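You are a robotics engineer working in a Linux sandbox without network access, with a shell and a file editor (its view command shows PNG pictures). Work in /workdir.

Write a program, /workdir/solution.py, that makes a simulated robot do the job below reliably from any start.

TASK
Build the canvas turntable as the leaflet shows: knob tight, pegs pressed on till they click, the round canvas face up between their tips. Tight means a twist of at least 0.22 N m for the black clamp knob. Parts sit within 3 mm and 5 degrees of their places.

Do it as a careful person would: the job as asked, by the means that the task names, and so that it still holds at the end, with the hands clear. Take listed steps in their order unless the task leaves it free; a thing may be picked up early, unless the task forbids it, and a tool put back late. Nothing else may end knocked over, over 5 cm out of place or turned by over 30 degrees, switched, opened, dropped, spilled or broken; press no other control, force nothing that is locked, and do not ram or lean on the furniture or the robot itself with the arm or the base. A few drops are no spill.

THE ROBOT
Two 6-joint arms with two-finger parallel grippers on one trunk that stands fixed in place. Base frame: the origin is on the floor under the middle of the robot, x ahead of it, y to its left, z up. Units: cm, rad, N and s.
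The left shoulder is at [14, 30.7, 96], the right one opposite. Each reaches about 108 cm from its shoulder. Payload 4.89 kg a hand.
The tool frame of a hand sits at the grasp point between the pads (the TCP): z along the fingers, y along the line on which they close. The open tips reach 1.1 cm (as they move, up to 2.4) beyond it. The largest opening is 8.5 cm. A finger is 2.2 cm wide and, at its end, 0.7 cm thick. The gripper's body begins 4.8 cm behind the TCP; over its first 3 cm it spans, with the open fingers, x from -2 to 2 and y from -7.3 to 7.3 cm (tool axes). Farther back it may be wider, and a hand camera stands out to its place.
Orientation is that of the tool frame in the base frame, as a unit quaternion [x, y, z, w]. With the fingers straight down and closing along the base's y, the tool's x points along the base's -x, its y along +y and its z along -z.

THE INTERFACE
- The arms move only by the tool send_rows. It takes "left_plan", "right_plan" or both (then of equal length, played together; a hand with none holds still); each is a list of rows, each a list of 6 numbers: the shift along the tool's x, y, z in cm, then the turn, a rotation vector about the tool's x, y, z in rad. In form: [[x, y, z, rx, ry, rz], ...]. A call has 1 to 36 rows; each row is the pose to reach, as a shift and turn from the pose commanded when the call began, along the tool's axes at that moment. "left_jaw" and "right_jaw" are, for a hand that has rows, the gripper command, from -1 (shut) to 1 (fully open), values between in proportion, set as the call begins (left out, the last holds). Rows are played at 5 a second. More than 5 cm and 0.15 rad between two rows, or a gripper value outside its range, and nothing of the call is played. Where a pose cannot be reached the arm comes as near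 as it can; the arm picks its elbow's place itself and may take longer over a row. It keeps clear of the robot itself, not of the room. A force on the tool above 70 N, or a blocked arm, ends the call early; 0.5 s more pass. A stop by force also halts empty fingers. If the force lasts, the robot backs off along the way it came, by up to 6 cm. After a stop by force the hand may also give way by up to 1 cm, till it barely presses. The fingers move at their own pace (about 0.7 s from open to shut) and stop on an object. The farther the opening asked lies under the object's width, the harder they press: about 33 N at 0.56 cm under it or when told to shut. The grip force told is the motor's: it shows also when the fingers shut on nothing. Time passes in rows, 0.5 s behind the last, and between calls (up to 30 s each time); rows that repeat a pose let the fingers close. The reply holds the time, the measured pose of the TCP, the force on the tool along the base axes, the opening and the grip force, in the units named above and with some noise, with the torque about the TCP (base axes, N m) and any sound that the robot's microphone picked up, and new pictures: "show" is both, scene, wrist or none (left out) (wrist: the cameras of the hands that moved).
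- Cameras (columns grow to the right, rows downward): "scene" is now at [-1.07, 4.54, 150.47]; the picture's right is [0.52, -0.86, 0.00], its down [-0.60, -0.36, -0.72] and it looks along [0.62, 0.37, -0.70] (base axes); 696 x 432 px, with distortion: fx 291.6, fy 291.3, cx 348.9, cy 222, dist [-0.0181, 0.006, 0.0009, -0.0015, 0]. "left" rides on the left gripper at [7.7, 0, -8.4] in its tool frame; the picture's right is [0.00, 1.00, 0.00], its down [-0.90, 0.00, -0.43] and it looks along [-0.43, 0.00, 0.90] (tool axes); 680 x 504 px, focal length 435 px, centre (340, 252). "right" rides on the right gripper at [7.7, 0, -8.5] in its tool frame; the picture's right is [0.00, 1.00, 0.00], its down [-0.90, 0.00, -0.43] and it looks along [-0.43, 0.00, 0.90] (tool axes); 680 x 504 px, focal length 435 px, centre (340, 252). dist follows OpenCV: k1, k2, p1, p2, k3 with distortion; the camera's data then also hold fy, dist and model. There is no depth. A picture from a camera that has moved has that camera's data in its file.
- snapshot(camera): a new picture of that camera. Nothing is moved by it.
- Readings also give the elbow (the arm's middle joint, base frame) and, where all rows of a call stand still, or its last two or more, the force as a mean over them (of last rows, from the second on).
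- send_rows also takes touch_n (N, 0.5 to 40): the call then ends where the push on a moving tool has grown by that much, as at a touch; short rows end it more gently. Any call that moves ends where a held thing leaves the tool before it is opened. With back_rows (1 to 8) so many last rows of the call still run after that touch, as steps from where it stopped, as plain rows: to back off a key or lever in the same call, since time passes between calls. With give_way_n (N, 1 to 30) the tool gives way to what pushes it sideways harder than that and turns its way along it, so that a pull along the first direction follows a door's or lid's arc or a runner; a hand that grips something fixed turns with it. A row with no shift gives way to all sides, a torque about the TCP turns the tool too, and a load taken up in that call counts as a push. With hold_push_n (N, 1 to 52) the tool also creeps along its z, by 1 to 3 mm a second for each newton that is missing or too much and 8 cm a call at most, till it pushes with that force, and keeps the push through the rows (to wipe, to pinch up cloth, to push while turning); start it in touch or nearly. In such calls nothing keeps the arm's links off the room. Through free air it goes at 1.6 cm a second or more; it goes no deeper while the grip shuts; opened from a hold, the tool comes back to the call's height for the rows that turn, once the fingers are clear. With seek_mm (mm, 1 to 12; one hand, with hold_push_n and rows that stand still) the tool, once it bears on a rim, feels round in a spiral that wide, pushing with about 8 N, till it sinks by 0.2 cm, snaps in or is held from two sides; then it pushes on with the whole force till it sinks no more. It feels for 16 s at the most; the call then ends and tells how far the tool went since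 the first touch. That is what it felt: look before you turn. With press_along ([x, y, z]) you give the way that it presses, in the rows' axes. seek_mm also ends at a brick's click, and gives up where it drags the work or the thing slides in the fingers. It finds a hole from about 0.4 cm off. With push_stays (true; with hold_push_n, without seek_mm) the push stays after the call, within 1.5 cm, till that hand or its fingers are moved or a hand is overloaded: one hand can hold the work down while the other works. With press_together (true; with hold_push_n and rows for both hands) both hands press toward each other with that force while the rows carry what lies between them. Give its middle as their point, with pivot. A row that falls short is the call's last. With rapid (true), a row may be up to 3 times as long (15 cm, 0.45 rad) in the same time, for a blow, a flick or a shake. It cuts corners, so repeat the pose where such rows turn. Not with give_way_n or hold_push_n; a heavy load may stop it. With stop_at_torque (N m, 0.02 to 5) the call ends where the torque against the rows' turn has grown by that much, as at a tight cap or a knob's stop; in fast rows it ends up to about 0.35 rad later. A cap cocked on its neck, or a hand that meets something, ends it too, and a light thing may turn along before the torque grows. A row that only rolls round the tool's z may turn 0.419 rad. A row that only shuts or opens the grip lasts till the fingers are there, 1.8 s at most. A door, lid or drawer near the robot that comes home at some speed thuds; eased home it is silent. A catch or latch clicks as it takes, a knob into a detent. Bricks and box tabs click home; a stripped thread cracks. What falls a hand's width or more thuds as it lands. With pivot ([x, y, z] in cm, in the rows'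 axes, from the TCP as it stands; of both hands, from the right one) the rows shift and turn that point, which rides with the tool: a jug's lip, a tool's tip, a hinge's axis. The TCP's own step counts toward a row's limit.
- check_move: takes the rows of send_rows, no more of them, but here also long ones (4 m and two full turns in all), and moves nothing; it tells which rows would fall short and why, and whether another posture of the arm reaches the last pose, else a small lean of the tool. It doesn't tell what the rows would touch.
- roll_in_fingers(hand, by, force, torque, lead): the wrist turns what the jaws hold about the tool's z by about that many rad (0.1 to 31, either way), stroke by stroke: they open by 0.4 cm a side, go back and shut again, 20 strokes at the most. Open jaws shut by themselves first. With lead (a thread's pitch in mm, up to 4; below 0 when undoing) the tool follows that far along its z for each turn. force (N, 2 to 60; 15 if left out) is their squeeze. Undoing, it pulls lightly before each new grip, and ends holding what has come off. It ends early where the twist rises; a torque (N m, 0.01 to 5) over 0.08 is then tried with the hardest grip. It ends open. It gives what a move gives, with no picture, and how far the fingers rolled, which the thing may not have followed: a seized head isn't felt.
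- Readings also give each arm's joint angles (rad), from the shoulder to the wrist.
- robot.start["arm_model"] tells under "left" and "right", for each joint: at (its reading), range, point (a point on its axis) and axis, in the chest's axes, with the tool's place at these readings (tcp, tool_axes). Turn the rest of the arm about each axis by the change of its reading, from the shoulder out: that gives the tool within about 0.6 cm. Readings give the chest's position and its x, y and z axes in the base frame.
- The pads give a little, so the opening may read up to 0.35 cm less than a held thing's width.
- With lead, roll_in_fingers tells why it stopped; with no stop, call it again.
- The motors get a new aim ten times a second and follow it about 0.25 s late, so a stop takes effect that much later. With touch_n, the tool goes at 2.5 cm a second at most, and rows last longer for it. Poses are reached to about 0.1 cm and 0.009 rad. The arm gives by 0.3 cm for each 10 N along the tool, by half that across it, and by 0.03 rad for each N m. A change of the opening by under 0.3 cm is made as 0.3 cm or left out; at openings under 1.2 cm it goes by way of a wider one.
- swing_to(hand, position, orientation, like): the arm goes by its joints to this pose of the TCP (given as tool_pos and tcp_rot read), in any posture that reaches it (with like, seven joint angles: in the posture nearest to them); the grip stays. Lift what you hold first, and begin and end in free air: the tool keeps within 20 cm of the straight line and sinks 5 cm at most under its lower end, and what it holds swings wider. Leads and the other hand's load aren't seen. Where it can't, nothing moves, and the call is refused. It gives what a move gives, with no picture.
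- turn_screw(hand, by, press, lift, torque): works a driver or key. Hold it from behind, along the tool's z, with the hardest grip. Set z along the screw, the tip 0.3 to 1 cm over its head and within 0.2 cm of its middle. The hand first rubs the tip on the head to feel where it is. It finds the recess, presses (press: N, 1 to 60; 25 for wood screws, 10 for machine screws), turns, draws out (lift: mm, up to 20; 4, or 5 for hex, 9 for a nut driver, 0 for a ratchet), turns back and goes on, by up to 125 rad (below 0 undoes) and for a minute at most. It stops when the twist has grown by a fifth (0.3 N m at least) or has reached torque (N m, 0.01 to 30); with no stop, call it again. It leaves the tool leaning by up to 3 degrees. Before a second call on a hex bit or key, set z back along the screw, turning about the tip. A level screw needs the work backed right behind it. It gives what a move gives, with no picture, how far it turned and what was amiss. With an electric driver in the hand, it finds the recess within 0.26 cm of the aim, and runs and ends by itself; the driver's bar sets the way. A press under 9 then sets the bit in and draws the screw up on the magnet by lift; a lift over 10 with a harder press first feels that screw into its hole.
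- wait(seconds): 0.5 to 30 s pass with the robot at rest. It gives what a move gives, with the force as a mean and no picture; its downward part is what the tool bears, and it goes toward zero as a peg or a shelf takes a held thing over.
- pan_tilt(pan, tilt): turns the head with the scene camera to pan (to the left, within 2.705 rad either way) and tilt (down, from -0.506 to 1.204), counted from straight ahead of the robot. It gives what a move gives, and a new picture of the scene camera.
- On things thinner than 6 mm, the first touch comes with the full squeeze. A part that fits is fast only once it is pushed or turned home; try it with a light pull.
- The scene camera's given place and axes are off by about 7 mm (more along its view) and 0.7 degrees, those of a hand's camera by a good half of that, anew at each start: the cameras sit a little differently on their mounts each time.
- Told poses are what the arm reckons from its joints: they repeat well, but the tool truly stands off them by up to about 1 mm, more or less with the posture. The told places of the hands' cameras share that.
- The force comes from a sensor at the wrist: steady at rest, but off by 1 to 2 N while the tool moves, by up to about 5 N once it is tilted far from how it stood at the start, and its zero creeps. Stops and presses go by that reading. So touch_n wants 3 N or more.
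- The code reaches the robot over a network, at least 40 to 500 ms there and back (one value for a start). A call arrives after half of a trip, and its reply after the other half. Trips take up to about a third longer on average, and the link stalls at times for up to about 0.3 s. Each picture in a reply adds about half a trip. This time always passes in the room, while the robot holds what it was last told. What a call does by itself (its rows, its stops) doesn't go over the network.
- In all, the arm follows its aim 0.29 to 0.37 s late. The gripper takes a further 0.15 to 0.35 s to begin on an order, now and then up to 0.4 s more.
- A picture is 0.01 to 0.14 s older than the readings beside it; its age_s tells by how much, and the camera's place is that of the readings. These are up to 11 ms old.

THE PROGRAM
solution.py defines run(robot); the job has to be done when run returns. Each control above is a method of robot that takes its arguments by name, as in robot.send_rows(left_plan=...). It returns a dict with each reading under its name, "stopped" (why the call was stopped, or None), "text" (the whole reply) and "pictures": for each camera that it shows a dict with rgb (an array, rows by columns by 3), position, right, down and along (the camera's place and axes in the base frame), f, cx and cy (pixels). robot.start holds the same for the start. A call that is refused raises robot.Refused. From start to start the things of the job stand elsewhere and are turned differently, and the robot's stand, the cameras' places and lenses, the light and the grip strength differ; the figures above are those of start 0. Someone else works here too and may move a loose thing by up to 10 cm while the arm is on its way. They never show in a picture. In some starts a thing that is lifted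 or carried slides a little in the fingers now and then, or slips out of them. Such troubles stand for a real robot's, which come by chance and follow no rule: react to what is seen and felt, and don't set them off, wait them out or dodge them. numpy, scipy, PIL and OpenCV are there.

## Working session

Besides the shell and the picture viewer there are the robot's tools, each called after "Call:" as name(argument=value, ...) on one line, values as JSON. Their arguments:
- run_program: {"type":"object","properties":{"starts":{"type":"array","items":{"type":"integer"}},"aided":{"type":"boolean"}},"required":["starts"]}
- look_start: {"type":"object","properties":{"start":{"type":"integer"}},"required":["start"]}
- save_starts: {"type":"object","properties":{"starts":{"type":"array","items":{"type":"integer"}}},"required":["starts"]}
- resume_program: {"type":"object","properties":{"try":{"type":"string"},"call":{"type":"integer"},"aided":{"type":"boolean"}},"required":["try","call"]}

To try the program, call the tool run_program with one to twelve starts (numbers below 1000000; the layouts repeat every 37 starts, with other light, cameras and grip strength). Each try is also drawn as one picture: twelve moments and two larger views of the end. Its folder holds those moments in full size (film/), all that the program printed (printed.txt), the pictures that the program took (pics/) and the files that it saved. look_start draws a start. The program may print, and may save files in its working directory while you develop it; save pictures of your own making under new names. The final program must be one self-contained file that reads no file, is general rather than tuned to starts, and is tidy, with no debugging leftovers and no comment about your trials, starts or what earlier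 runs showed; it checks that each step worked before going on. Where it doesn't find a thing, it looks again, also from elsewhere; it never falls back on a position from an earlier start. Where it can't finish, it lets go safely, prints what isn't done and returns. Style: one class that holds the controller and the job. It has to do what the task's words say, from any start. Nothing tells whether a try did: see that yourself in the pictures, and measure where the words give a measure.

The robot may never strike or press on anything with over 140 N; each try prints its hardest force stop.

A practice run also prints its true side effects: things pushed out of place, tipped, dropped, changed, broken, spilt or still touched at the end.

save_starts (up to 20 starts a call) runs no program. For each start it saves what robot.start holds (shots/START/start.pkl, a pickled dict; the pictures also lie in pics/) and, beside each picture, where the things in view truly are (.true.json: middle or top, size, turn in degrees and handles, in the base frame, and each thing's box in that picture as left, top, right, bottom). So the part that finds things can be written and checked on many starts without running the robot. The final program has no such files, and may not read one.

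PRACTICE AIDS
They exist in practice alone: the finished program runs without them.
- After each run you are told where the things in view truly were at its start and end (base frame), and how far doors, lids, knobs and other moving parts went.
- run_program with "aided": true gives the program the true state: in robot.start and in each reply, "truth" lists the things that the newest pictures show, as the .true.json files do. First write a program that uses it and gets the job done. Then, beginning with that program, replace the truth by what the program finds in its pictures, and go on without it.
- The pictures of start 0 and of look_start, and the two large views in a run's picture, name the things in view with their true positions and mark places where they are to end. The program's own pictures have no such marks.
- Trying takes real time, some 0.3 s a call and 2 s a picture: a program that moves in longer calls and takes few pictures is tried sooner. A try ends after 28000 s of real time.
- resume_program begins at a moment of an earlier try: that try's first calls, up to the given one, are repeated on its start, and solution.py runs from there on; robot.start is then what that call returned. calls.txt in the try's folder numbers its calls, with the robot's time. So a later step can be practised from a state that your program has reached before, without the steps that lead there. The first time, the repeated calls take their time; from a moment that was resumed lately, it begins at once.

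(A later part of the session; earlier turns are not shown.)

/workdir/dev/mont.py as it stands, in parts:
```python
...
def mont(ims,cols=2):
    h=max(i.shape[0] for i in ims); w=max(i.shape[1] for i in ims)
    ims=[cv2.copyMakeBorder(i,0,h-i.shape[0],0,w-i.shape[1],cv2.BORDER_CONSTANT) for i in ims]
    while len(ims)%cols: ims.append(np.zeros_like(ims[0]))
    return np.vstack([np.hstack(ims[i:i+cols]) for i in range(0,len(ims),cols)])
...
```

Call:
run_program(starts=[38,42,47,51,58,63,68,72], aided=true)

```text
start 38: the program ran to its end; ended at 47 s after 28 calls; force stops 0; side effects: none; picture: runs/012_start38/film.png
truly, at the start (base frame, cm): turntable foot middle [65.2, 53.3, 77.2], turned -49.0 degrees; bronze thrust washer middle [42.5, 80.2, 75.9], turned -39.0 degrees; ball bearing middle [71.3, 32.6, 75.4], turned -45.0 degrees; aluminium platter middle [52.7, 73.2, 78.7], turned -19.0 degrees; purple turntable arm middle [33.3, 67.7, 76.6], turned 51.0 degrees; purple turntable arm middle [37.5, 64.3, 76.6], turned -129.0 degrees; purple turntable arm middle [41.6, 60.9, 76.6], turned -129.0 degrees; purple turntable arm middle [45.8, 57.5, 76.6], turned 51.0 degrees; yellow clamp ring middle [76.8, 27.1, 75.5], turned -45.0 degrees; round blank canvas middle [86.8, 35.5, 79.7], turned -45.0 degrees; black clamp knob middle [83.0, 21.0, 75.8], turned -45.0 degrees; orange canvas peg middle [66.6, 26.7, 77.2], turned -45.0 degrees; orange canvas peg middle [70.5, 22.9, 77.2], turned -45.0 degrees; orange canvas peg middle [74.3, 19.1, 77.2], turned -45.0 degrees; orange canvas peg middle [78.1, 15.3, 77.2], turned -45.0 degrees; arm board middle [44.9, 69.2, 75.4], turned -39.0 degrees
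truly, at the end (base frame, cm): turntable foot middle [65.2, 53.3, 77.2], turned -49.0 degrees; bronze thrust washer middle [42.5, 80.2, 75.9], turned -39.0 degrees; ball bearing middle [71.3, 32.6, 75.4], turned -45.0 degrees; aluminium platter middle [52.7, 73.2, 78.7], turned -19.0 degrees; purple turntable arm middle [33.3, 67.7, 76.6], turned 51.0 degrees; purple turntable arm middle [37.5, 64.3, 76.6], turned -129.0 degrees; purple turntable arm middle [41.6, 60.9, 76.6], turned -129.0 degrees; purple turntable arm middle [45.8, 57.5, 76.6], turned 51.0 degrees; yellow clamp ring middle [76.8, 27.1, 75.5], turned -45.0 degrees; round blank canvas middle [86.8, 35.5, 79.7], turned -45.0 degrees; black clamp knob middle [83.0, 21.0, 75.8], turned -45.0 degrees; orange canvas peg middle [66.6, 26.7, 77.2], turned -45.0 degrees; orange canvas peg middle [70.5, 22.9, 77.2], turned -45.0 degrees; orange canvas peg middle [74.3, 19.1, 77.2], turned -45.0 degrees; orange canvas peg middle [78.1, 15.3, 77.2], turned -45.0 degrees; canvas board middle [81.5, 30.2, 76.4], turned -45.0 degrees
truly, parts that move: gold bottle lid turns from 0 (shut) to 150 (open) degrees: 0 at the start, 0 to 0 on the way, 0 at the end; berry bottle lid turns from 0 (shut) to 150 (open) degrees: 0 at the start, 0 to 0 on the way, 0 at the end
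s0 2.7 [62.6, 77.34, 112.01] [-0.77, 0.545, 0.0, 0.887, 1.208, 1.546, 0.117] None
s1 6.4 [83.18, 40.7, 112.07] [-0.194, 0.993, 0.0, 0.089, 0.892, 1.459, 0.496] None
s2 10.0 [54.39, 75.49, 112.09] [-0.822, 0.337, 0.0, 1.189, 1.299, 1.599, -0.136] None
c0 12.5 [39.61, 62.79, 95.56] [-0.901, -0.182, 0.0, 2.231, 2.051, 1.571, -0.007] None
c1 15.8 [40.09, 62.08, 99.65] [-0.874, -0.225, 0.0, 2.15, 1.923, 1.574, 1.33] None
c2 19.1 [37.27, 61.63, 86.57] [-0.935, -0.08, 0.0, 2.431, 2.347, 1.566, 2.576] None
c3 24.6 [41.4, 64.9, 84.61] [-0.897, 0.098, 0.0, 2.323, 2.421, 1.573, 0.002] None
c4 28.0 [40.61, 62.09, 91.6] [-0.866, -0.108, 0.0, 2.29, 2.19, 1.573, -1.283] None
c5 31.3 [39.54, 62.43, 95.56] [-0.897, -0.187, 0.0, 2.234, 2.046, 1.569, -2.618] None
washer 36.8 [44.14, 82.32, 89.59] [-1.056, 0.29, 0.0, 1.906, 2.194, 1.573, -0.157] None
platter 38.8 [54.05, 74.09, 93.63] [-0.824, 0.283, 0.0, 1.792, 2.077, 1.569, -0.209] None
foot 41.4 [68.66, 54.49, 91.61] [-0.407, 0.438, 0.0, 1.628, 2.063, 1.574, -0.061] None
small 44.2 [74.3, 24.77, 91.6] [0.056, 0.576, 0.0, 1.412, 1.995, 1.574, 0.836] None
canvas 46.5 [87.46, 35.69, 97.51] [-0.089, 0.836, 0.0, 0.806, 1.641, 1.566, 0.089] None

start 42: the program ran to its end; ended at 51 s after 28 calls; force stops 0; side effects: none; picture: runs/012_start42/film.png
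truly, at the start (base frame, cm): turntable foot middle [62.0, 51.9, 77.2], turned -50.0 degrees; bronze thrust washer middle [41.5, 81.5, 75.9], turned -45.0 degrees; ball bearing middle [72.1, 32.3, 75.4], turned -45.0 degrees; aluminium platter middle [50.9, 73.5, 78.7], turned -25.0 degrees; purple turntable arm middle [31.1, 70.1, 76.6], turned 45.0 degrees; purple turntable arm middle [34.9, 66.2, 76.6], turned -135.0 degrees; purple turntable arm middle [38.7, 62.4, 76.6], turned -135.0 degrees; purple turntable arm middle [42.5, 58.6, 76.6], turned 45.0 degrees; yellow clamp ring middle [77.6, 26.7, 75.5], turned -45.0 degrees; round blank canvas middle [87.7, 35.0, 79.7], turned -45.0 degrees; black clamp knob middle [83.7, 20.5, 75.8], turned -45.0 degrees; orange canvas peg middle [67.4, 26.4, 77.2], turned -45.0 degrees; orange canvas peg middle [71.2, 22.5, 77.2], turned -45.0 degrees; orange canvas peg middle [75.0, 18.7, 77.2], turned -45.0 degrees; orange canvas peg middle [78.7, 14.8, 77.2], turned -45.0 degrees; arm board middle [42.8, 70.3, 75.4], turned -45.0 degrees
truly, at the end (base frame, cm): turntable foot middle [62.0, 51.9, 77.2], turned -50.0 degrees; bronze thrust washer middle [41.5, 81.5, 75.9], turned -45.0 degrees; ball bearing middle [72.1, 32.3, 75.4], turned -45.0 degrees; aluminium platter middle [50.9, 73.5, 78.7], turned -25.0 degrees; purple turntable arm middle [31.1, 70.1, 76.6], turned 45.0 degrees; purple turntable arm middle [34.9, 66.2, 76.6], turned -135.0 degrees; purple turntable arm middle [38.7, 62.4, 76.6], turned -135.0 degrees; purple turntable arm middle [42.5, 58.6, 76.6], turned 45.0 degrees; yellow clamp ring middle [77.6, 26.7, 75.5], turned -45.0 degrees; round blank canvas middle [87.7, 35.0, 79.7], turned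 -45.0 degrees; black clamp knob middle [83.7, 20.5, 75.8], turned -45.0 degrees; orange canvas peg middle [67.4, 26.4, 77.2], turned -45.0 degrees; orange canvas peg middle [71.2, 22.5, 77.2], turned -45.0 degrees; orange canvas peg middle [75.0, 18.7, 77.2], turned -45.0 degrees; orange canvas peg middle [78.7, 14.8, 77.2], turned -45.0 degrees; canvas board middle [82.3, 29.7, 76.4], turned -45.0 degrees
truly, parts that move: berry bottle lid turns from 0 (shut) to 150 (open) degrees: 0 at the start, 0 to 0 on the way, 0 at the end
s0 3.0 [61.35, 63.62, 112.05] [-0.618, 0.335, 0.0, 1.192, 1.307, 1.529, 0.18] None
s1 7.0 [81.74, 37.22, 112.08] [-0.152, 0.871, 0.0, 0.33, 1.004, 1.454, 0.532] None
s2 11.6 [50.92, 73.72, 112.13] [-0.845, 0.237, 0.0, 1.316, 1.33, 1.606, -0.145] None
c0 14.1 [36.86, 64.38, 95.63] [-0.986, -0.22, 0.0, 2.257, 2.035, 1.573, 0.005] None
c1 17.5 [37.36, 63.84, 99.61] [-0.967, -0.265, 0.0, 2.178, 1.913, 1.571, 1.325] None
c2 21.0 [34.55, 63.14, 86.59] [-1.026, -0.12, 0.0, 2.463, 2.34, 1.567, 2.573] None
c3 26.7 [38.49, 66.82, 84.63] [-0.986, 0.068, 0.0, 2.358, 2.426, 1.573, 0.003] None
c4 30.1 [37.88, 63.93, 91.57] [-0.958, -0.143, 0.0, 2.32, 2.182, 1.567, -1.288] None
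c5 33.6 [36.83, 64.14, 95.64] [-0.983, -0.225, 0.0, 2.26, 2.033, 1.573, -2.616] None
washer 39.3 [42.9, 83.76, 89.62] [-1.091, 0.293, 0.0, 1.902, 2.194, 1.569, -0.106] None
platter 42.3 [52.3, 74.61, 93.53] [-0.853, 0.258, 0.0, 1.831, 2.093, 1.571, -0.234] None
foot 44.9 [65.42, 53.07, 91.51] [-0.407, 0.368, 0.0, 1.733, 2.096, 1.573, -0.058] None
small 47.8 [75.19, 24.4, 91.55] [0.061, 0.6, 0.0, 1.372, 1.974, 1.573, 0.84] None
canvas 50.5 [88.3, 35.23, 97.64] [-0.08, 0.864, 0.0, 0.754, 1.618, 1.573, 0.098] None

start 47: the program ran to its end; ended at 48 s after 28 calls; force stops 0; side effects: none; picture: runs/012_start47/film.png
truly, at the start (base frame, cm): turntable foot middle [66.3, 48.2, 77.2], turned -68.0 degrees; bronze thrust washer middle [41.5, 81.5, 75.9], turned -45.0 degrees; ball bearing middle [71.4, 32.0, 75.4], turned -43.0 degrees; aluminium platter middle [50.9, 73.5, 78.7], turned -25.0 degrees; purple turntable arm middle [31.1, 70.1, 76.6], turned 45.0 degrees; purple turntable arm middle [34.9, 66.2, 76.6], turned -135.0 degrees; purple turntable arm middle [38.7, 62.4, 76.6], turned -135.0 degrees; purple turntable arm middle [42.5, 58.6, 76.6], turned 45.0 degrees; yellow clamp ring middle [77.1, 26.6, 75.5], turned -43.0 degrees; round blank canvas middle [86.9, 35.3, 79.7], turned -43.0 degrees; black clamp knob middle [83.4, 20.7, 75.8], turned -43.0 degrees; orange canvas peg middle [66.9, 25.9, 77.2], turned -43.0 degrees; orange canvas peg middle [70.9, 22.2, 77.2], turned -43.0 degrees; orange canvas peg middle [74.8, 18.5, 77.2], turned -43.0 degrees; orange canvas peg middle [78.7, 14.8, 77.2], turned -43.0 degrees; arm board middle [42.8, 70.3, 75.4], turned -45.0 degrees
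truly, at the end (base frame, cm): turntable foot middle [66.3, 48.2, 77.2], turned -68.0 degrees; bronze thrust washer middle [41.5, 81.5, 75.9], turned -45.0 degrees; ball bearing middle [71.4, 32.0, 75.4], turned -43.0 degrees; aluminium platter middle [50.9, 73.5, 78.7], turned -25.0 degrees; purple turntable arm middle [31.1, 70.1, 76.6], turned 45.0 degrees; purple turntable arm middle [34.9, 66.2, 76.6], turned -135.0 degrees; purple turntable arm middle [38.7, 62.4, 76.6], turned -135.0 degrees; purple turntable arm middle [42.5, 58.6, 76.6], turned 45.0 degrees; yellow clamp ring middle [77.1, 26.6, 75.5], turned -43.0 degrees; round blank canvas middle [86.9, 35.3, 79.7], turned -43.0 degrees; black clamp knob middle [83.4, 20.7, 75.8], turned -43.0 degrees; orange canvas peg middle [66.9, 25.9, 77.2], turned -43.0 degrees; orange canvas peg middle [70.9, 22.2, 77.2], turned -43.0 degrees; orange canvas peg middle [74.8, 18.5, 77.2], turned -43.0 degrees; orange canvas peg middle [78.7, 14.8, 77.2], turned -43.0 degrees; canvas board middle [81.7, 29.8, 76.4], turned -43.0 degrees
truly, parts that move: teal bottle lid turns from 0 (shut) to 150 (open) degrees: 0 at the start, 0 to 0 on the way, 0 at the end; berry bottle lid turns from 0 (shut) to 150 (open) degrees: 0 at the start, 0 to 0 on the way, 0 at the end
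s0 2.6 [50.95, 65.78, 112.09] [-0.768, 0.124, 0.0, 1.454, 1.354, 1.541, 0.14] None
s1 6.5 [82.82, 34.14, 112.04] [-0.11, 1.018, 0.0, 0.038, 0.864, 1.456, 0.525] None
s2 10.2 [56.69, 70.89, 112.06] [-0.74, 0.323, 0.0, 1.208, 1.302, 1.592, -0.108] None
c0 12.8 [36.86, 64.48, 95.57] [-0.986, -0.22, 0.0, 2.26, 2.046, 1.574, 0.002] None
c1 16.3 [37.36, 63.76, 99.67] [-0.963, -0.265, 0.0, 2.176, 1.911, 1.574, 1.326] None
c2 19.8 [34.61, 63.22, 86.58] [-1.026, -0.119, 0.0, 2.463, 2.344, 1.567, 2.576] None
c3 25.4 [38.48, 66.78, 84.62] [-0.988, 0.068, 0.0, 2.358, 2.426, 1.569, 0.002] None
c4 28.8 [37.89, 63.93, 91.57] [-0.956, -0.141, 0.0, 2.32, 2.182, 1.571, -1.285] None
c5 32.3 [36.75, 64.1, 95.64] [-0.986, -0.23, 0.0, 2.265, 2.039, 1.569, -2.621] None
washer 38.0 [43.04, 83.8, 89.51] [-1.087, 0.3, 0.0, 1.892, 2.185, 1.574, -0.103] None
platter 40.0 [52.29, 74.37, 93.57] [-0.846, 0.257, 0.0, 1.831, 2.089, 1.578, -0.236] None
foot 42.8 [69.84, 49.51, 91.64] [-0.328, 0.443, 0.0, 1.62, 2.066, 1.569, 0.023] None
small 45.5 [74.67, 24.28, 91.57] [0.063, 0.592, 0.0, 1.384, 1.972, 1.574, 0.846] None
canvas 47.9 [87.54, 35.42, 97.6] [-0.084, 0.838, 0.0, 0.799, 1.639, 1.573, 0.091] None

start 51: the program ran to its end; ended at 54 s after 28 calls; force stops 0; side effects: none; picture: runs/012_start51/film.png
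truly, at the start (base frame, cm): turntable foot middle [61.7, 45.5, 77.2], turned -40.0 degrees; bronze thrust washer middle [43.5, 80.3, 75.9], turned -47.0 degrees; ball bearing middle [73.5, 34.6, 75.4], turned -49.0 degrees; aluminium platter middle [52.7, 72.1, 78.7], turned -27.0 degrees; purple turntable arm middle [32.7, 69.2, 76.6], turned 43.0 degrees; purple turntable arm middle [36.4, 65.3, 76.6], turned -137.0 degrees; purple turntable arm middle [40.1, 61.3, 76.6], turned -137.0 degrees; purple turntable arm middle [43.8, 57.4, 76.6], turned 43.0 degrees; yellow clamp ring middle [78.6, 28.7, 75.5], turned -49.0 degrees; round blank canvas middle [89.3, 36.2, 79.7], turned -49.0 degrees; black clamp knob middle [84.3, 22.0, 75.8], turned -49.0 degrees; orange canvas peg middle [68.4, 29.0, 77.2], turned -49.0 degrees; orange canvas peg middle [71.9, 24.9, 77.2], turned -49.0 degrees; orange canvas peg middle [75.4, 20.8, 77.2], turned -49.0 degrees; orange canvas peg middle [78.9, 16.7, 77.2], turned -49.0 degrees; arm board middle [44.4, 69.1, 75.4], turned -47.0 degrees
truly, at the end (base frame, cm): turntable foot middle [61.7, 45.5, 77.2], turned -40.0 degrees; bronze thrust washer middle [43.5, 80.3, 75.9], turned -47.0 degrees; ball bearing middle [73.5, 34.6, 75.4], turned -49.0 degrees; aluminium platter middle [52.7, 72.1, 78.7], turned -27.0 degrees; purple turntable arm middle [32.7, 69.2, 76.6], turned 43.0 degrees; purple turntable arm middle [36.4, 65.3, 76.6], turned -137.0 degrees; purple turntable arm middle [40.1, 61.3, 76.6], turned -137.0 degrees; purple turntable arm middle [43.8, 57.4, 76.6], turned 43.0 degrees; yellow clamp ring middle [78.6, 28.7, 75.5], turned -49.0 degrees; round blank canvas middle [89.3, 36.2, 79.7], turned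 -49.0 degrees; black clamp knob middle [84.3, 22.0, 75.8], turned -49.0 degrees; orange canvas peg middle [68.4, 29.0, 77.2], turned -49.0 degrees; orange canvas peg middle [71.9, 24.9, 77.2], turned -49.0 degrees; orange canvas peg middle [75.4, 20.8, 77.2], turned -49.0 degrees; orange canvas peg middle [78.9, 16.7, 77.2], turned -49.0 degrees; canvas board middle [83.6, 31.3, 76.4], turned -49.0 degrees
truly, parts that move: berry bottle lid turns from 0 (shut) to 150 (open) degrees: 0 at the start, 0 to 0 on the way, 0 at the end
s0 2.6 [50.63, 58.19, 112.04] [-0.658, 0.04, 0.0, 1.546, 1.361, 1.527, 0.194] None
s1 6.5 [80.4, 29.43, 112.15] [-0.051, 0.833, 0.0, 0.401, 1.042, 1.449, 0.569] None
s2 10.9 [51.92, 68.2, 112.06] [-0.761, 0.183, 0.0, 1.386, 1.344, 1.599, -0.126] None
c0 13.9 [38.49, 63.38, 95.51] [-0.937, -0.202, 0.0, 2.25, 2.056, 1.566, 0.002] None
c1 17.8 [38.82, 62.74, 99.58] [-0.915, -0.248, 0.0, 2.168, 1.92, 1.573, 1.332] None
c2 21.7 [35.93, 62.33, 86.67] [-0.977, -0.106, 0.0, 2.45, 2.346, 1.569, 2.574] None
c3 27.7 [40.05, 65.67, 84.54] [-0.934, 0.086, 0.0, 2.339, 2.417, 1.576, 0.0] None
c4 31.6 [39.31, 62.78, 91.59] [-0.908, -0.126, 0.0, 2.304, 2.178, 1.569, -1.281] None
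c5 35.4 [38.19, 63.15, 95.59] [-0.939, -0.211, 0.0, 2.251, 2.042, 1.567, -2.62] None
washer 41.5 [45.18, 82.52, 89.67] [-1.044, 0.304, 0.0, 1.883, 2.189, 1.569, -0.106] None
platter 43.9 [54.06, 72.93, 93.54] [-0.806, 0.272, 0.0, 1.81, 2.08, 1.576, -0.197] None
foot 47.4 [65.11, 46.73, 91.59] [-0.307, 0.34, 0.0, 1.773, 2.114, 1.574, 0.038] None
small 50.3 [76.36, 26.47, 91.68] [0.03, 0.611, 0.0, 1.351, 1.969, 1.567, 0.817] None
canvas 53.2 [89.94, 36.37, 97.54] [-0.093, 0.925, 0.0, 0.641, 1.562, 1.569, 0.087] None

start 58: the program ran to its end; ended at 46 s after 28 calls; force stops 0; side effects: none; picture: runs/012_start58/film.png
truly, at the start (base frame, cm): turntable foot middle [62.8, 54.9, 77.2], turned -79.0 degrees; bronze thrust washer middle [41.5, 81.5, 75.9], turned -45.0 degrees; ball bearing middle [73.8, 33.8, 75.4], turned -51.0 degrees; aluminium platter middle [50.9, 73.5, 78.7], turned -25.0 degrees; purple turntable arm middle [31.1, 70.1, 76.6], turned 45.0 degrees; purple turntable arm middle [34.9, 66.2, 76.6], turned -135.0 degrees; purple turntable arm middle [38.7, 62.4, 76.6], turned -135.0 degrees; purple turntable arm middle [42.5, 58.6, 76.6], turned 45.0 degrees; yellow clamp ring middle [78.8, 27.8, 75.5], turned -51.0 degrees; round blank canvas middle [89.6, 35.1, 79.7], turned -51.0 degrees; black clamp knob middle [84.3, 21.0, 75.8], turned -51.0 degrees; orange canvas peg middle [68.6, 28.3, 77.2], turned -51.0 degrees; orange canvas peg middle [72.0, 24.1, 77.2], turned -51.0 degrees; orange canvas peg middle [75.5, 20.0, 77.2], turned -51.0 degrees; orange canvas peg middle [78.9, 15.8, 77.2], turned -51.0 degrees; arm board middle [42.8, 70.3, 75.4], turned -45.0 degrees
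truly, at the end (base frame, cm): bronze thrust washer middle [41.5, 81.5, 75.9], turned -45.0 degrees; ball bearing middle [73.8, 33.8, 75.4], turned -51.0 degrees; aluminium platter middle [50.9, 73.5, 78.7], turned -25.0 degrees; purple turntable arm middle [31.1, 70.1, 76.6], turned 45.0 degrees; purple turntable arm middle [34.9, 66.2, 76.6], turned -135.0 degrees; purple turntable arm middle [38.7, 62.4, 76.6], turned -135.0 degrees; purple turntable arm middle [42.5, 58.6, 76.6], turned 45.0 degrees; yellow clamp ring middle [78.8, 27.8, 75.5], turned -51.0 degrees; round blank canvas middle [89.6, 35.1, 79.7], turned -51.0 degrees; black clamp knob middle [84.3, 21.0, 75.8], turned -51.0 degrees; orange canvas peg middle [68.6, 28.3, 77.2], turned -51.0 degrees; orange canvas peg middle [72.0, 24.1, 77.2], turned -51.0 degrees; orange canvas peg middle [75.5, 20.0, 77.2], turned -51.0 degrees; orange canvas peg middle [78.9, 15.8, 77.2], turned -51.0 degrees; canvas board middle [83.8, 30.3, 76.4], turned -51.0 degrees; clean stir stick middle [118.1, 27.1, 83.9], turned -24.0 degrees
s0 2.7 [70.28, 45.74, 112.04] [-0.291, 0.466, 0.0, 1.007, 1.257, 1.508, 0.279] None
s1 4.7 [82.83, 40.52, 112.03] [-0.192, 0.953, 0.0, 0.171, 0.927, 1.456, 0.513] None
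s2 8.5 [51.19, 76.72, 112.18] [-0.878, 0.288, 0.0, 1.25, 1.312, 1.604, -0.157] None
c0 11.1 [36.87, 64.53, 95.56] [-0.986, -0.215, 0.0, 2.255, 2.037, 1.573, -0.003] None
c1 14.5 [37.34, 63.71, 99.63] [-0.963, -0.267, 0.0, 2.182, 1.915, 1.574, 1.332] None
c2 17.9 [34.65, 63.3, 86.58] [-1.023, -0.115, 0.0, 2.461, 2.344, 1.573, 2.576] None
c3 23.5 [38.43, 66.79, 84.61] [-0.99, 0.066, 0.0, 2.36, 2.426, 1.567, -0.005] None
c4 26.9 [37.98, 63.88, 91.61] [-0.955, -0.141, 0.0, 2.316, 2.178, 1.569, -1.279] None
c5 30.4 [36.74, 64.17, 95.61] [-0.986, -0.227, 0.0, 2.262, 2.035, 1.571, -2.618] None
washer 36.0 [42.99, 83.77, 89.58] [-1.089, 0.297, 0.0, 1.897, 2.189, 1.571, -0.103] None
platter 38.0 [52.27, 74.44, 93.56] [-0.848, 0.257, 0.0, 1.829, 2.089, 1.578, -0.236] None
foot 40.4 [66.22, 56.13, 91.74] [-0.449, 0.394, 0.0, 1.693, 2.086, 1.573, -0.099] None
small 43.4 [76.38, 25.37, 91.71] [0.044, 0.62, 0.0, 1.339, 1.96, 1.569, 0.822] None
canvas 45.8 [90.25, 35.37, 97.5] [-0.082, 0.935, 0.0, 0.621, 1.559, 1.567, 0.103] None

start 63: the program ran to its end; ended at 47 s after 28 calls; force stops 0; side effects: none; picture: runs/012_start63/film.png
truly, at the start (base frame, cm): turntable foot middle [64.4, 47.1, 77.2], turned -46.0 degrees; bronze thrust washer middle [41.1, 82.1, 75.9], turned -42.0 degrees; ball bearing middle [71.8, 32.1, 75.4], turned -49.0 degrees; aluminium platter middle [50.9, 74.6, 78.7], turned -22.0 degrees; purple turntable arm middle [31.2, 70.1, 76.6], turned 48.0 degrees; purple turntable arm middle [35.2, 66.5, 76.6], turned -132.0 degrees; purple turntable arm middle [39.2, 62.9, 76.6], turned -132.0 degrees; purple turntable arm middle [43.3, 59.3, 76.6], turned 48.0 degrees; yellow clamp ring middle [76.9, 26.2, 75.5], turned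 -49.0 degrees; round blank canvas middle [87.5, 33.9, 79.7], turned -49.0 degrees; black clamp knob middle [82.6, 19.7, 75.8], turned -49.0 degrees; orange canvas peg middle [66.7, 26.5, 77.2], turned -49.0 degrees; orange canvas peg middle [70.3, 22.4, 77.2], turned -49.0 degrees; orange canvas peg middle [73.8, 18.3, 77.2], turned -49.0 degrees; orange canvas peg middle [77.4, 14.3, 77.2], turned -49.0 degrees; arm board middle [42.9, 71.0, 75.4], turned -42.0 degrees
truly, at the end (base frame, cm): turntable foot middle [64.4, 47.1, 77.2], turned -46.0 degrees; bronze thrust washer middle [41.1, 82.1, 75.9], turned -42.0 degrees; ball bearing middle [71.8, 32.1, 75.4], turned -49.0 degrees; aluminium platter middle [50.9, 74.6, 78.7], turned -22.0 degrees; purple turntable arm middle [31.2, 70.1, 76.6], turned 48.0 degrees; purple turntable arm middle [35.2, 66.5, 76.6], turned -132.0 degrees; purple turntable arm middle [39.2, 62.9, 76.6], turned -132.0 degrees; purple turntable arm middle [43.3, 59.3, 76.6], turned 48.0 degrees; yellow clamp ring middle [76.9, 26.2, 75.5], turned -49.0 degrees; round blank canvas middle [87.5, 33.9, 79.7], turned -49.0 degrees; black clamp knob middle [82.6, 19.7, 75.8], turned -49.0 degrees; orange canvas peg middle [66.7, 26.5, 77.2], turned -49.0 degrees; orange canvas peg middle [70.3, 22.4, 77.2], turned -49.0 degrees; orange canvas peg middle [73.8, 18.3, 77.2], turned -49.0 degrees; orange canvas peg middle [77.4, 14.3, 77.2], turned -49.0 degrees; canvas board middle [81.8, 29.0, 76.4], turned -49.0 degrees
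truly, parts that move: violet bottle lid turns from 0 (shut) to 150 (open) degrees: 0 at the start, 0 to 0 on the way, 0 at the end
s0 4.0 [72.85, 83.86, 110.27] [-0.726, 1.028, 0.0, 0.075, 0.958, 1.585, -0.225] None
s1 7.8 [82.77, 31.94, 111.88] [-0.08, 1.026, 0.0, 0.028, 0.864, 1.456, 0.539] None
s2 11.3 [54.66, 69.78, 111.97] [-0.75, 0.262, 0.0, 1.29, 1.326, 1.592, -0.117] None
c0 14.6 [37.49, 64.83, 95.63] [-0.979, -0.197, 0.0, 2.239, 2.037, 1.569, 0.003] None
c1 17.8 [37.69, 64.08, 99.67] [-0.962, -0.253, 0.0, 2.168, 1.915, 1.574, 1.325] None
c2 21.0 [35.08, 63.65, 86.6] [-1.019, -0.103, 0.0, 2.452, 2.354, 1.569, 2.576] None
c3 26.3 [38.82, 67.12, 84.57] [-0.981, 0.082, 0.0, 2.344, 2.424, 1.576, 0.003] None
c4 29.5 [38.35, 64.34, 91.56] [-0.955, -0.122, 0.0, 2.302, 2.178, 1.567, -1.283] None
c5 32.7 [37.29, 64.55, 95.65] [-0.977, -0.206, 0.0, 2.246, 2.039, 1.574, -2.62] None
washer 38.1 [42.49, 84.33, 89.61] [-1.1, 0.297, 0.0, 1.895, 2.192, 1.574, -0.115] None
platter 39.9 [52.27, 75.49, 93.62] [-0.864, 0.269, 0.0, 1.812, 2.079, 1.569, -0.258] None
foot 42.5 [67.96, 48.48, 91.76] [-0.323, 0.4, 0.0, 1.684, 2.089, 1.567, 0.031] None
small 45.0 [74.58, 23.85, 91.52] [0.07, 0.593, 0.0, 1.384, 1.972, 1.573, 0.85] None
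canvas 47.2 [88.15, 34.2, 97.63] [-0.07, 0.86, 0.0, 0.761, 1.621, 1.569, 0.11] None

start 68: the program ran to its end; ended at 54 s after 28 calls; force stops 0; side effects: none; picture: runs/012_start68/film.png
truly, at the start (base frame, cm): turntable foot middle [66.2, 47.8, 77.2], turned -49.0 degrees; bronze thrust washer middle [42.8, 81.2, 75.9], turned -44.0 degrees; ball bearing middle [73.6, 32.9, 75.4], turned -50.0 degrees; aluminium platter middle [52.4, 73.5, 78.7], turned -24.0 degrees; purple turntable arm middle [32.6, 69.5, 76.6], turned 46.0 degrees; purple turntable arm middle [36.5, 65.8, 76.6], turned -134.0 degrees; purple turntable arm middle [40.4, 62.1, 76.6], turned -134.0 degrees; purple turntable arm middle [44.3, 58.4, 76.6], turned 46.0 degrees; yellow clamp ring middle [78.6, 27.0, 75.5], turned -50.0 degrees; round blank canvas middle [89.4, 34.4, 79.7], turned -50.0 degrees; black clamp knob middle [84.2, 20.3, 75.8], turned -50.0 degrees; orange canvas peg middle [68.5, 27.4, 77.2], turned -50.0 degrees; orange canvas peg middle [71.9, 23.3, 77.2], turned -50.0 degrees; orange canvas peg middle [75.4, 19.2, 77.2], turned -50.0 degrees; orange canvas peg middle [78.9, 15.0, 77.2], turned -50.0 degrees; arm board middle [44.3, 70.1, 75.4], turned -44.0 degrees
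truly, at the end (base frame, cm): turntable foot middle [66.2, 47.8, 77.2], turned -49.0 degrees; bronze thrust washer middle [42.8, 81.2, 75.9], turned -44.0 degrees; ball bearing middle [73.6, 32.9, 75.4], turned -50.0 degrees; aluminium platter middle [52.4, 73.5, 78.7], turned -24.0 degrees; purple turntable arm middle [32.6, 69.5, 76.6], turned 46.0 degrees; purple turntable arm middle [36.5, 65.8, 76.6], turned -134.0 degrees; purple turntable arm middle [40.4, 62.1, 76.6], turned -134.0 degrees; purple turntable arm middle [44.3, 58.4, 76.6], turned 46.0 degrees; yellow clamp ring middle [78.6, 27.0, 75.5], turned -50.0 degrees; round blank canvas middle [89.4, 34.4, 79.7], turned -50.0 degrees; black clamp knob middle [84.2, 20.3, 75.8], turned -50.0 degrees; orange canvas peg middle [68.5, 27.4, 77.2], turned -50.0 degrees; orange canvas peg middle [71.9, 23.3, 77.2], turned -50.0 degrees; orange canvas peg middle [75.4, 19.2, 77.2], turned -50.0 degrees; orange canvas peg middle [78.9, 15.0, 77.2], turned -50.0 degrees; canvas board middle [83.6, 29.6, 76.4], turned -50.0 degrees
truly, parts that move: violet bottle lid turns from 0 (shut) to 150 (open) degrees: 0 at the start, 0 to 0 on the way, 0 at the end
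s0 3.7 [68.75, 48.18, 112.05] [-0.337, 0.426, 0.0, 1.065, 1.276, 1.51, 0.265] None
s1 6.4 [82.73, 33.79, 111.97] [-0.103, 1.028, 0.0, 0.019, 0.852, 1.463, 0.511] None
s2 10.6 [56.52, 70.46, 111.99] [-0.737, 0.312, 0.0, 1.223, 1.311, 1.593, -0.108] None
c0 13.7 [38.59, 64.04, 95.57] [-0.944, -0.188, 0.0, 2.236, 2.051, 1.567, -0.003] None
c1 17.6 [39.0, 63.33, 99.55] [-0.92, -0.232, 0.0, 2.157, 1.923, 1.573, 1.335] None
c2 21.5 [36.17, 62.92, 86.65] [-0.979, -0.087, 0.0, 2.433, 2.34, 1.571, 2.574] None
c3 27.6 [40.22, 66.37, 84.64] [-0.941, 0.094, 0.0, 2.328, 2.423, 1.576, 0.005] None
c4 31.4 [39.53, 63.56, 91.61] [-0.918, -0.112, 0.0, 2.293, 2.187, 1.566, -1.285] None
c5 35.3 [38.45, 63.78, 95.58] [-0.939, -0.19, 0.0, 2.236, 2.042, 1.574, -2.618] None
washer 41.4 [44.35, 83.32, 89.6] [-1.063, 0.307, 0.0, 1.881, 2.187, 1.569, -0.122] None
platter 43.9 [53.84, 74.49, 93.59] [-0.829, 0.286, 0.0, 1.791, 2.077, 1.576, -0.213] None
foot 47.2 [69.6, 49.07, 91.72] [-0.323, 0.436, 0.0, 1.632, 2.073, 1.567, 0.024] None
small 50.3 [76.23, 24.65, 91.62] [0.058, 0.623, 0.0, 1.332, 1.953, 1.574, 0.84] None
canvas 53.1 [90.02, 34.62, 97.52] [-0.072, 0.93, 0.0, 0.634, 1.564, 1.571, 0.106] None

start 72: the program ran to its end; ended at 47 s after 28 calls; force stops 0; side effects: none; picture: runs/012_start72/film.png
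truly, at the start (base frame, cm): turntable foot middle [66.0, 48.7, 77.2], turned -15.0 degrees; bronze thrust washer middle [43.1, 81.0, 75.9], turned -42.0 degrees; ball bearing middle [72.7, 33.2, 75.4], turned -45.0 degrees; aluminium platter middle [53.0, 73.6, 78.7], turned -22.0 degrees; purple turntable arm middle [33.4, 68.9, 76.6], turned 48.0 degrees; purple turntable arm middle [37.4, 65.4, 76.6], turned -132.0 degrees; purple turntable arm middle [41.5, 61.8, 76.6], turned -132.0 degrees; purple turntable arm middle [45.5, 58.2, 76.6], turned 48.0 degrees; yellow clamp ring middle [78.2, 27.7, 75.5], turned -45.0 degrees; round blank canvas middle [88.2, 36.1, 79.7], turned -45.0 degrees; black clamp knob middle [84.4, 21.6, 75.8], turned -45.0 degrees; orange canvas peg middle [68.0, 27.2, 77.2], turned -45.0 degrees; orange canvas peg middle [71.9, 23.4, 77.2], turned -45.0 degrees; orange canvas peg middle [75.7, 19.6, 77.2], turned -45.0 degrees; orange canvas peg middle [79.6, 15.8, 77.2], turned -45.0 degrees; arm board middle [45.1, 69.9, 75.4], turned -42.0 degrees
truly, at the end (base frame, cm): turntable foot middle [66.0, 48.7, 77.2], turned -15.0 degrees; bronze thrust washer middle [43.1, 81.0, 75.9], turned -42.0 degrees; ball bearing middle [72.7, 33.2, 75.4], turned -45.0 degrees; aluminium platter middle [53.0, 73.6, 78.7], turned -22.0 degrees; purple turntable arm middle [33.4, 68.9, 76.6], turned 48.0 degrees; purple turntable arm middle [37.4, 65.4, 76.6], turned -132.0 degrees; purple turntable arm middle [41.5, 61.8, 76.6], turned -132.0 degrees; yellow clamp ring middle [78.2, 27.7, 75.5], turned -45.0 degrees; round blank canvas middle [88.2, 36.1, 79.7], turned -45.0 degrees; black clamp knob middle [84.4, 21.6, 75.8], turned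 -45.0 degrees; orange canvas peg middle [68.0, 27.2, 77.2], turned -45.0 degrees; orange canvas peg middle [71.9, 23.4, 77.2], turned -45.0 degrees; orange canvas peg middle [75.7, 19.6, 77.2], turned -45.0 degrees; orange canvas peg middle [79.6, 15.8, 77.2], turned -45.0 degrees; canvas board middle [82.9, 30.8, 76.4], turned -45.0 degrees; clean stir stick middle [118.1, 27.1, 83.9], turned -24.0 degrees
s0 3.5 [68.82, 44.79, 112.08] [-0.283, 0.424, 0.0, 1.068, 1.274, 1.51, 0.286] None
s1 6.2 [82.75, 34.23, 112.13] [-0.112, 1.0, 0.0, 0.075, 0.881, 1.454, 0.501] None
s2 10.6 [56.12, 71.14, 112.09] [-0.749, 0.312, 0.0, 1.222, 1.307, 1.595, -0.103] None
c0 13.0 [39.56, 63.71, 95.6] [-0.918, -0.169, 0.0, 2.22, 2.053, 1.569, -0.005] None
c1 16.2 [39.99, 62.99, 99.61] [-0.895, -0.216, 0.0, 2.145, 1.93, 1.569, 1.33] None
c2 19.5 [37.15, 62.64, 86.59] [-0.955, -0.068, 0.0, 2.417, 2.342, 1.567, 2.576] None
c3 24.9 [41.22, 65.88, 84.6] [-0.916, 0.106, 0.0, 2.314, 2.421, 1.571, -0.003] None
c4 28.2 [40.57, 63.07, 91.57] [-0.885, -0.091, 0.0, 2.272, 2.18, 1.573, -1.285] None
c5 31.4 [39.42, 63.38, 95.62] [-0.913, -0.18, 0.0, 2.229, 2.056, 1.573, -2.615] None
washer 36.9 [44.73, 83.15, 89.61] [-1.054, 0.311, 0.0, 1.874, 2.18, 1.571, -0.147] None
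platter 38.7 [54.51, 74.58, 93.63] [-0.822, 0.297, 0.0, 1.777, 2.077, 1.573, -0.204] None
foot 41.5 [69.43, 49.94, 91.5] [-0.337, 0.44, 0.0, 1.63, 2.068, 1.567, 0.014] None
small 44.1 [75.84, 25.37, 91.5] [0.049, 0.609, 0.0, 1.358, 1.972, 1.578, 0.833] None
canvas 46.5 [88.85, 36.24, 97.6] [-0.093, 0.885, 0.0, 0.714, 1.595, 1.573, 0.086] None
```

```bash
cd /workdir; ls -la --time-style=full-iso runs | tail -9
```

```text
drwxr-xr-x  4 agent agent 4096 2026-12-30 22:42:21.306923850 +0000 011_start0
drwxr-xr-x  4 agent agent 4096 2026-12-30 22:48:59.310938397 +0000 012_start38
drwxr-xr-x  4 agent agent 4096 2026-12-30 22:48:44.550937857 +0000 012_start42
drwxr-xr-x  4 agent agent 4096 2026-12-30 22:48:43.010937801 +0000 012_start47
drwxr-xr-x  4 agent agent 4096 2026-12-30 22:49:04.690938593 +0000 012_start51
drwxr-xr-x  4 agent agent 4096 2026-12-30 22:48:42.814937794 +0000 012_start58
drwxr-xr-x  4 agent agent 4096 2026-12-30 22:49:00.854938453 +0000 012_start63
drwxr-xr-x  4 agent agent 4096 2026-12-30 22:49:05.778938633 +0000 012_start68
drwxr-xr-x  4 agent agent 4096 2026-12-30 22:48:42.570937785 +0000 012_start72
```

```bash
cd /workdir; cat > dev/m2.py <<'E'
import sys,pickle,cv2,numpy as np
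sys.path.insert(0,'dev'); from mont import mont
# usage: m2.py out cols scale run:name ...
ims=[]; cache={}
for a in sys.argv[4:]:
    r,n=a.split(':'); 
    if r not in cache: cache[r]=pickle.load(open(f'runs/{r}/log.pkl','rb'))
    for e in cache[r]:
        if e['name']==n:
            im=np.ascontiguousarray(e['pic']['rgb'][::-1,::-1,::-1]); s=float(sys.argv[3])
            im=cv2.resize(im,None,fx=s,fy=s,interpolation=cv2.INTER_AREA)
            cv2.putText(im,a,(5,im.shape[0]-6),0,0.5,(0,255,0),1); ims.append(im)
cv2.imwrite(sys.argv[1],mont(ims,int(sys.argv[2])))
E
python3 dev/m2.py v.png 4 0.6 $(for s in 38 42 47 51 58 63 68 72; do echo 012_start$s:s1 012_start$s:s2; done); python3 - <<'E'
import pickle
L=pickle.load(open('runs/012_start38/log.pkl','rb'))
print({k:v for k,v in L[3]['pic'].items() if k!='rgb'})
E
```

```text
{'position': array([ 34.64,  56.82, 103.9 ]), 'right': array([-0.7802,  0.6256, -0.0016]), 'down': array([0.5632, 0.7035, 0.4336]), 'along': array([ 0.2724,  0.3374, -0.9012]), 'f': 435.4, 'cx': 340.0, 'cy': 252.0, 'age_s': 0.022}
```

View /workdir/v.png

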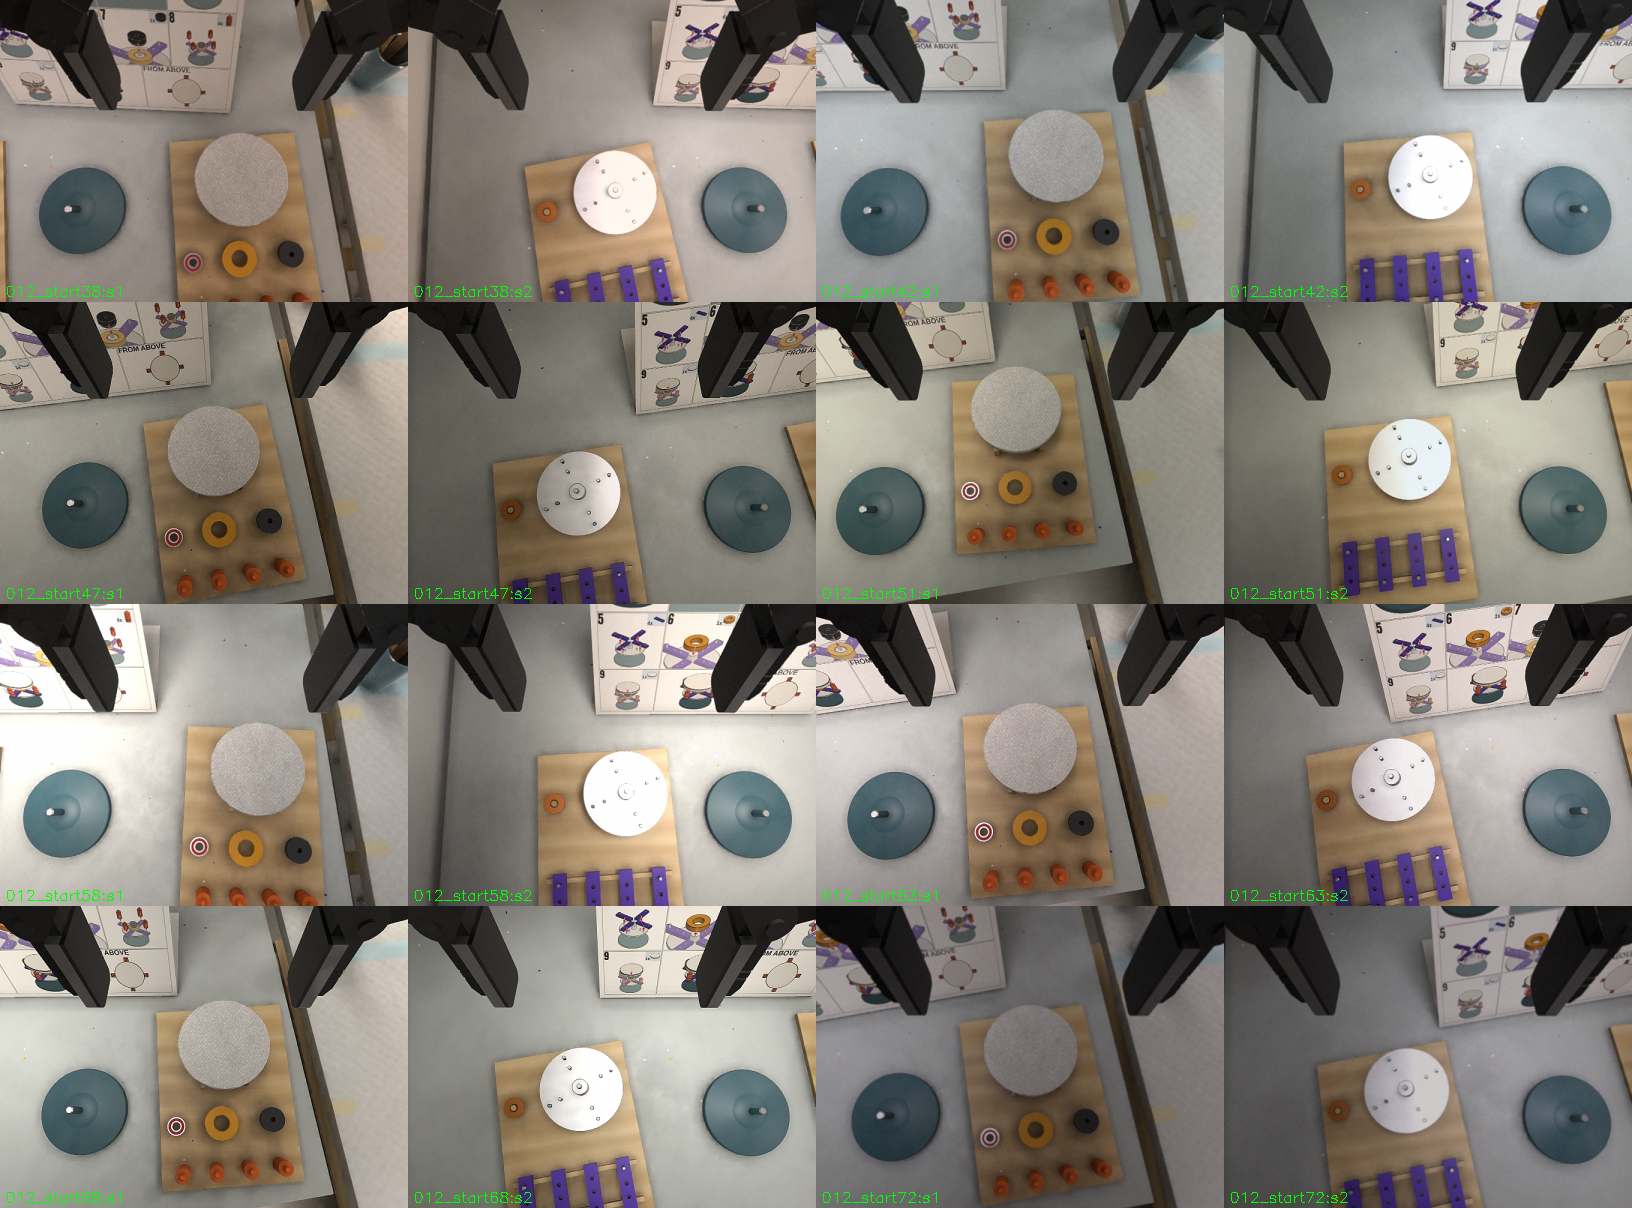

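```bash
cd /workdir; cat > dev/col.py <<'E'
import pickle,glob,numpy as np,cv2,collections
np.set_printoptions(precision=2,suppress=True,linewidth=200)
def proj(p,X):
    c=(np.asarray(X)-p['position'])@np.c_[p['right'],p['down'],p['along']]
    return c[...,:2]/c[...,2:]*p['f']+[p['cx'],p['cy']]
S=collections.defaultdict(list)
t=np.linspace(0,6.28,24,endpoint=False)
for f in sorted(glob.glob('runs/012*/log.pkl'))+['runs/007_start0/log.pkl']:
    L=pickle.load(open(f,'rb')); W=[]
    for e in L:
        p=e['pic']; l=np.log(cv2.GaussianBlur(p['rgb'].astype(np.float32),(0,0),1)+8)
        ch=np.dstack([l[...,0]-l[...,1],l[...,1]-l[...,2],l.mean(2)])
        m=(np.abs(ch[...,:2]).max(2)<.22)&(ch[...,2]>4.2)&(p['rgb'].max(2)<245)
        w=np.r_[np.median(ch[m],0)]; W.append(w)
        if '007' in f and not e['name'].endswith('_pre'): continue
        for x in e['truth']:
            k=x['name'].split()[-1]
            d={'washer':(1.25,76.1),'bearing':(1.14,75.9),'ring':(2.15,76.1),'knob':(1.3,76.7),'peg':(.6,78.6),'foot':(5,76),'platter':(2.6,78.5),'canvas':(5,80.5),'arm':(.75,76.5),'board':(2.5,74.9)}.get(k)
            if not d or x['foot_top_z'][0]>79 or (k in('washer','bearing','platter','arm') and x['foot_top_z'][0]>76.5): continue
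            c=np.array(x['centre'][:2])
            if k=='board':
                if 'arm' not in x['name']: continue
                c=c+[-4,4]; d=(1,74.9)
            uv=proj(p,np.c_[c+d[0]*np.c_[np.cos(t),np.sin(t)],0*t+d[1]]).round().astype(int)
            if uv.min()<0 or uv[:,0].max()>=680 or uv[:,1].max()>290: continue
            S[k].append(np.median(ch[uv[:,1],uv[:,0]],0)-w)
    print(f,np.median(W,0),np.std(W,0))
for k,v in S.items(): v=np.array(v); print(k,len(v),[np.percentile(v[:,i],[2,15,50,85,98]) for i in range(3)])
E
python3 dev/col.py
```

```text
runs/012_start38/log.pkl [0.06 0.06 4.98] [0.01 0.01 0.13]
runs/012_start42/log.pkl [-0.02  0.01  5.03] [0.01 0.01 0.15]
runs/012_start47/log.pkl [0.02 0.07 4.83] [0.01 0.   0.11]
runs/012_start51/log.pkl [0.01 0.09 5.  ] [0.   0.   0.17]
runs/012_start58/log.pkl [0.02 0.04 5.1 ] [0.01 0.   0.13]
runs/012_start63/log.pkl [0.03 0.02 4.97] [0.   0.01 0.14]
runs/012_start68/log.pkl [-0.    0.05  5.06] [0.01 0.   0.18]
runs/012_start72/log.pkl [ 0.02 -0.    4.77] [0.01 0.01 0.1 ]
runs/007_start0/log.pkl [0.01 0.08 5.16] [0.01 0.   0.14]
washer 28 [array([0.38, 0.47, 0.49, 0.5 , 0.51]), array([0.45, 0.55, 0.61, 0.66, 0.69]), array([-1.16, -0.98, -0.73, -0.25, -0.1 ])]
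platter 33 [array([-0.05, -0.01,  0.  ,  0.01,  0.02]), array([-0.09, -0.05, -0.03, -0.03, -0.02]), array([0.06, 0.26, 0.45, 0.67, 0.76])]
board 31 [array([0.13, 0.14, 0.15, 0.16, 0.18]), array([0.21, 0.22, 0.24, 0.27, 0.29]), array([-0.33, -0.23,  0.03,  0.28,  0.4 ])]
foot 30 [array([-0.27, -0.26, -0.24, -0.21, -0.2 ]), array([-0.11, -0.09, -0.08, -0.08, -0.07]), array([-0.87, -0.81, -0.54, -0.39, -0.2 ])]
bearing 26 [array([0.07, 0.1 , 0.18, 0.55, 0.82]), array([-0.04, -0.02,  0.02,  0.09,  0.21]), array([-0.74, -0.65, -0.34, -0.02,  0.12])]
ring 21 [array([0.31, 0.32, 0.34, 0.35, 0.36]), array([0.72, 0.78, 0.87, 0.99, 1.02]), array([-0.62, -0.56, -0.43, -0.3 , -0.24])]
canvas 10 [array([0.  , 0.01, 0.01, 0.02, 0.03]), array([-0.  , -0.  , -0.  ,  0.  ,  0.01]), array([-0.03, -0.03,  0.01,  0.03,  0.03])]
knob 29 [array([-0.01,  0.  ,  0.01,  0.02,  0.04]), array([-0.05, -0.05, -0.04, -0.03, -0.02]), array([-1.29, -1.24, -1.12, -1.02, -0.95])]
arm 236 [array([0.15, 0.17, 0.28, 0.35, 0.42]), array([-1.08, -0.95, -0.84, -0.6 , -0.52]), array([-1.02, -0.73, -0.41, -0.11,  0.08])]
peg 79 [array([0.67, 0.69, 0.71, 0.73, 0.74]), array([0.51, 0.59, 0.65, 0.71, 0.75]), array([-1.19, -1.01, -0.83, -0.75, -0.67])]
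```

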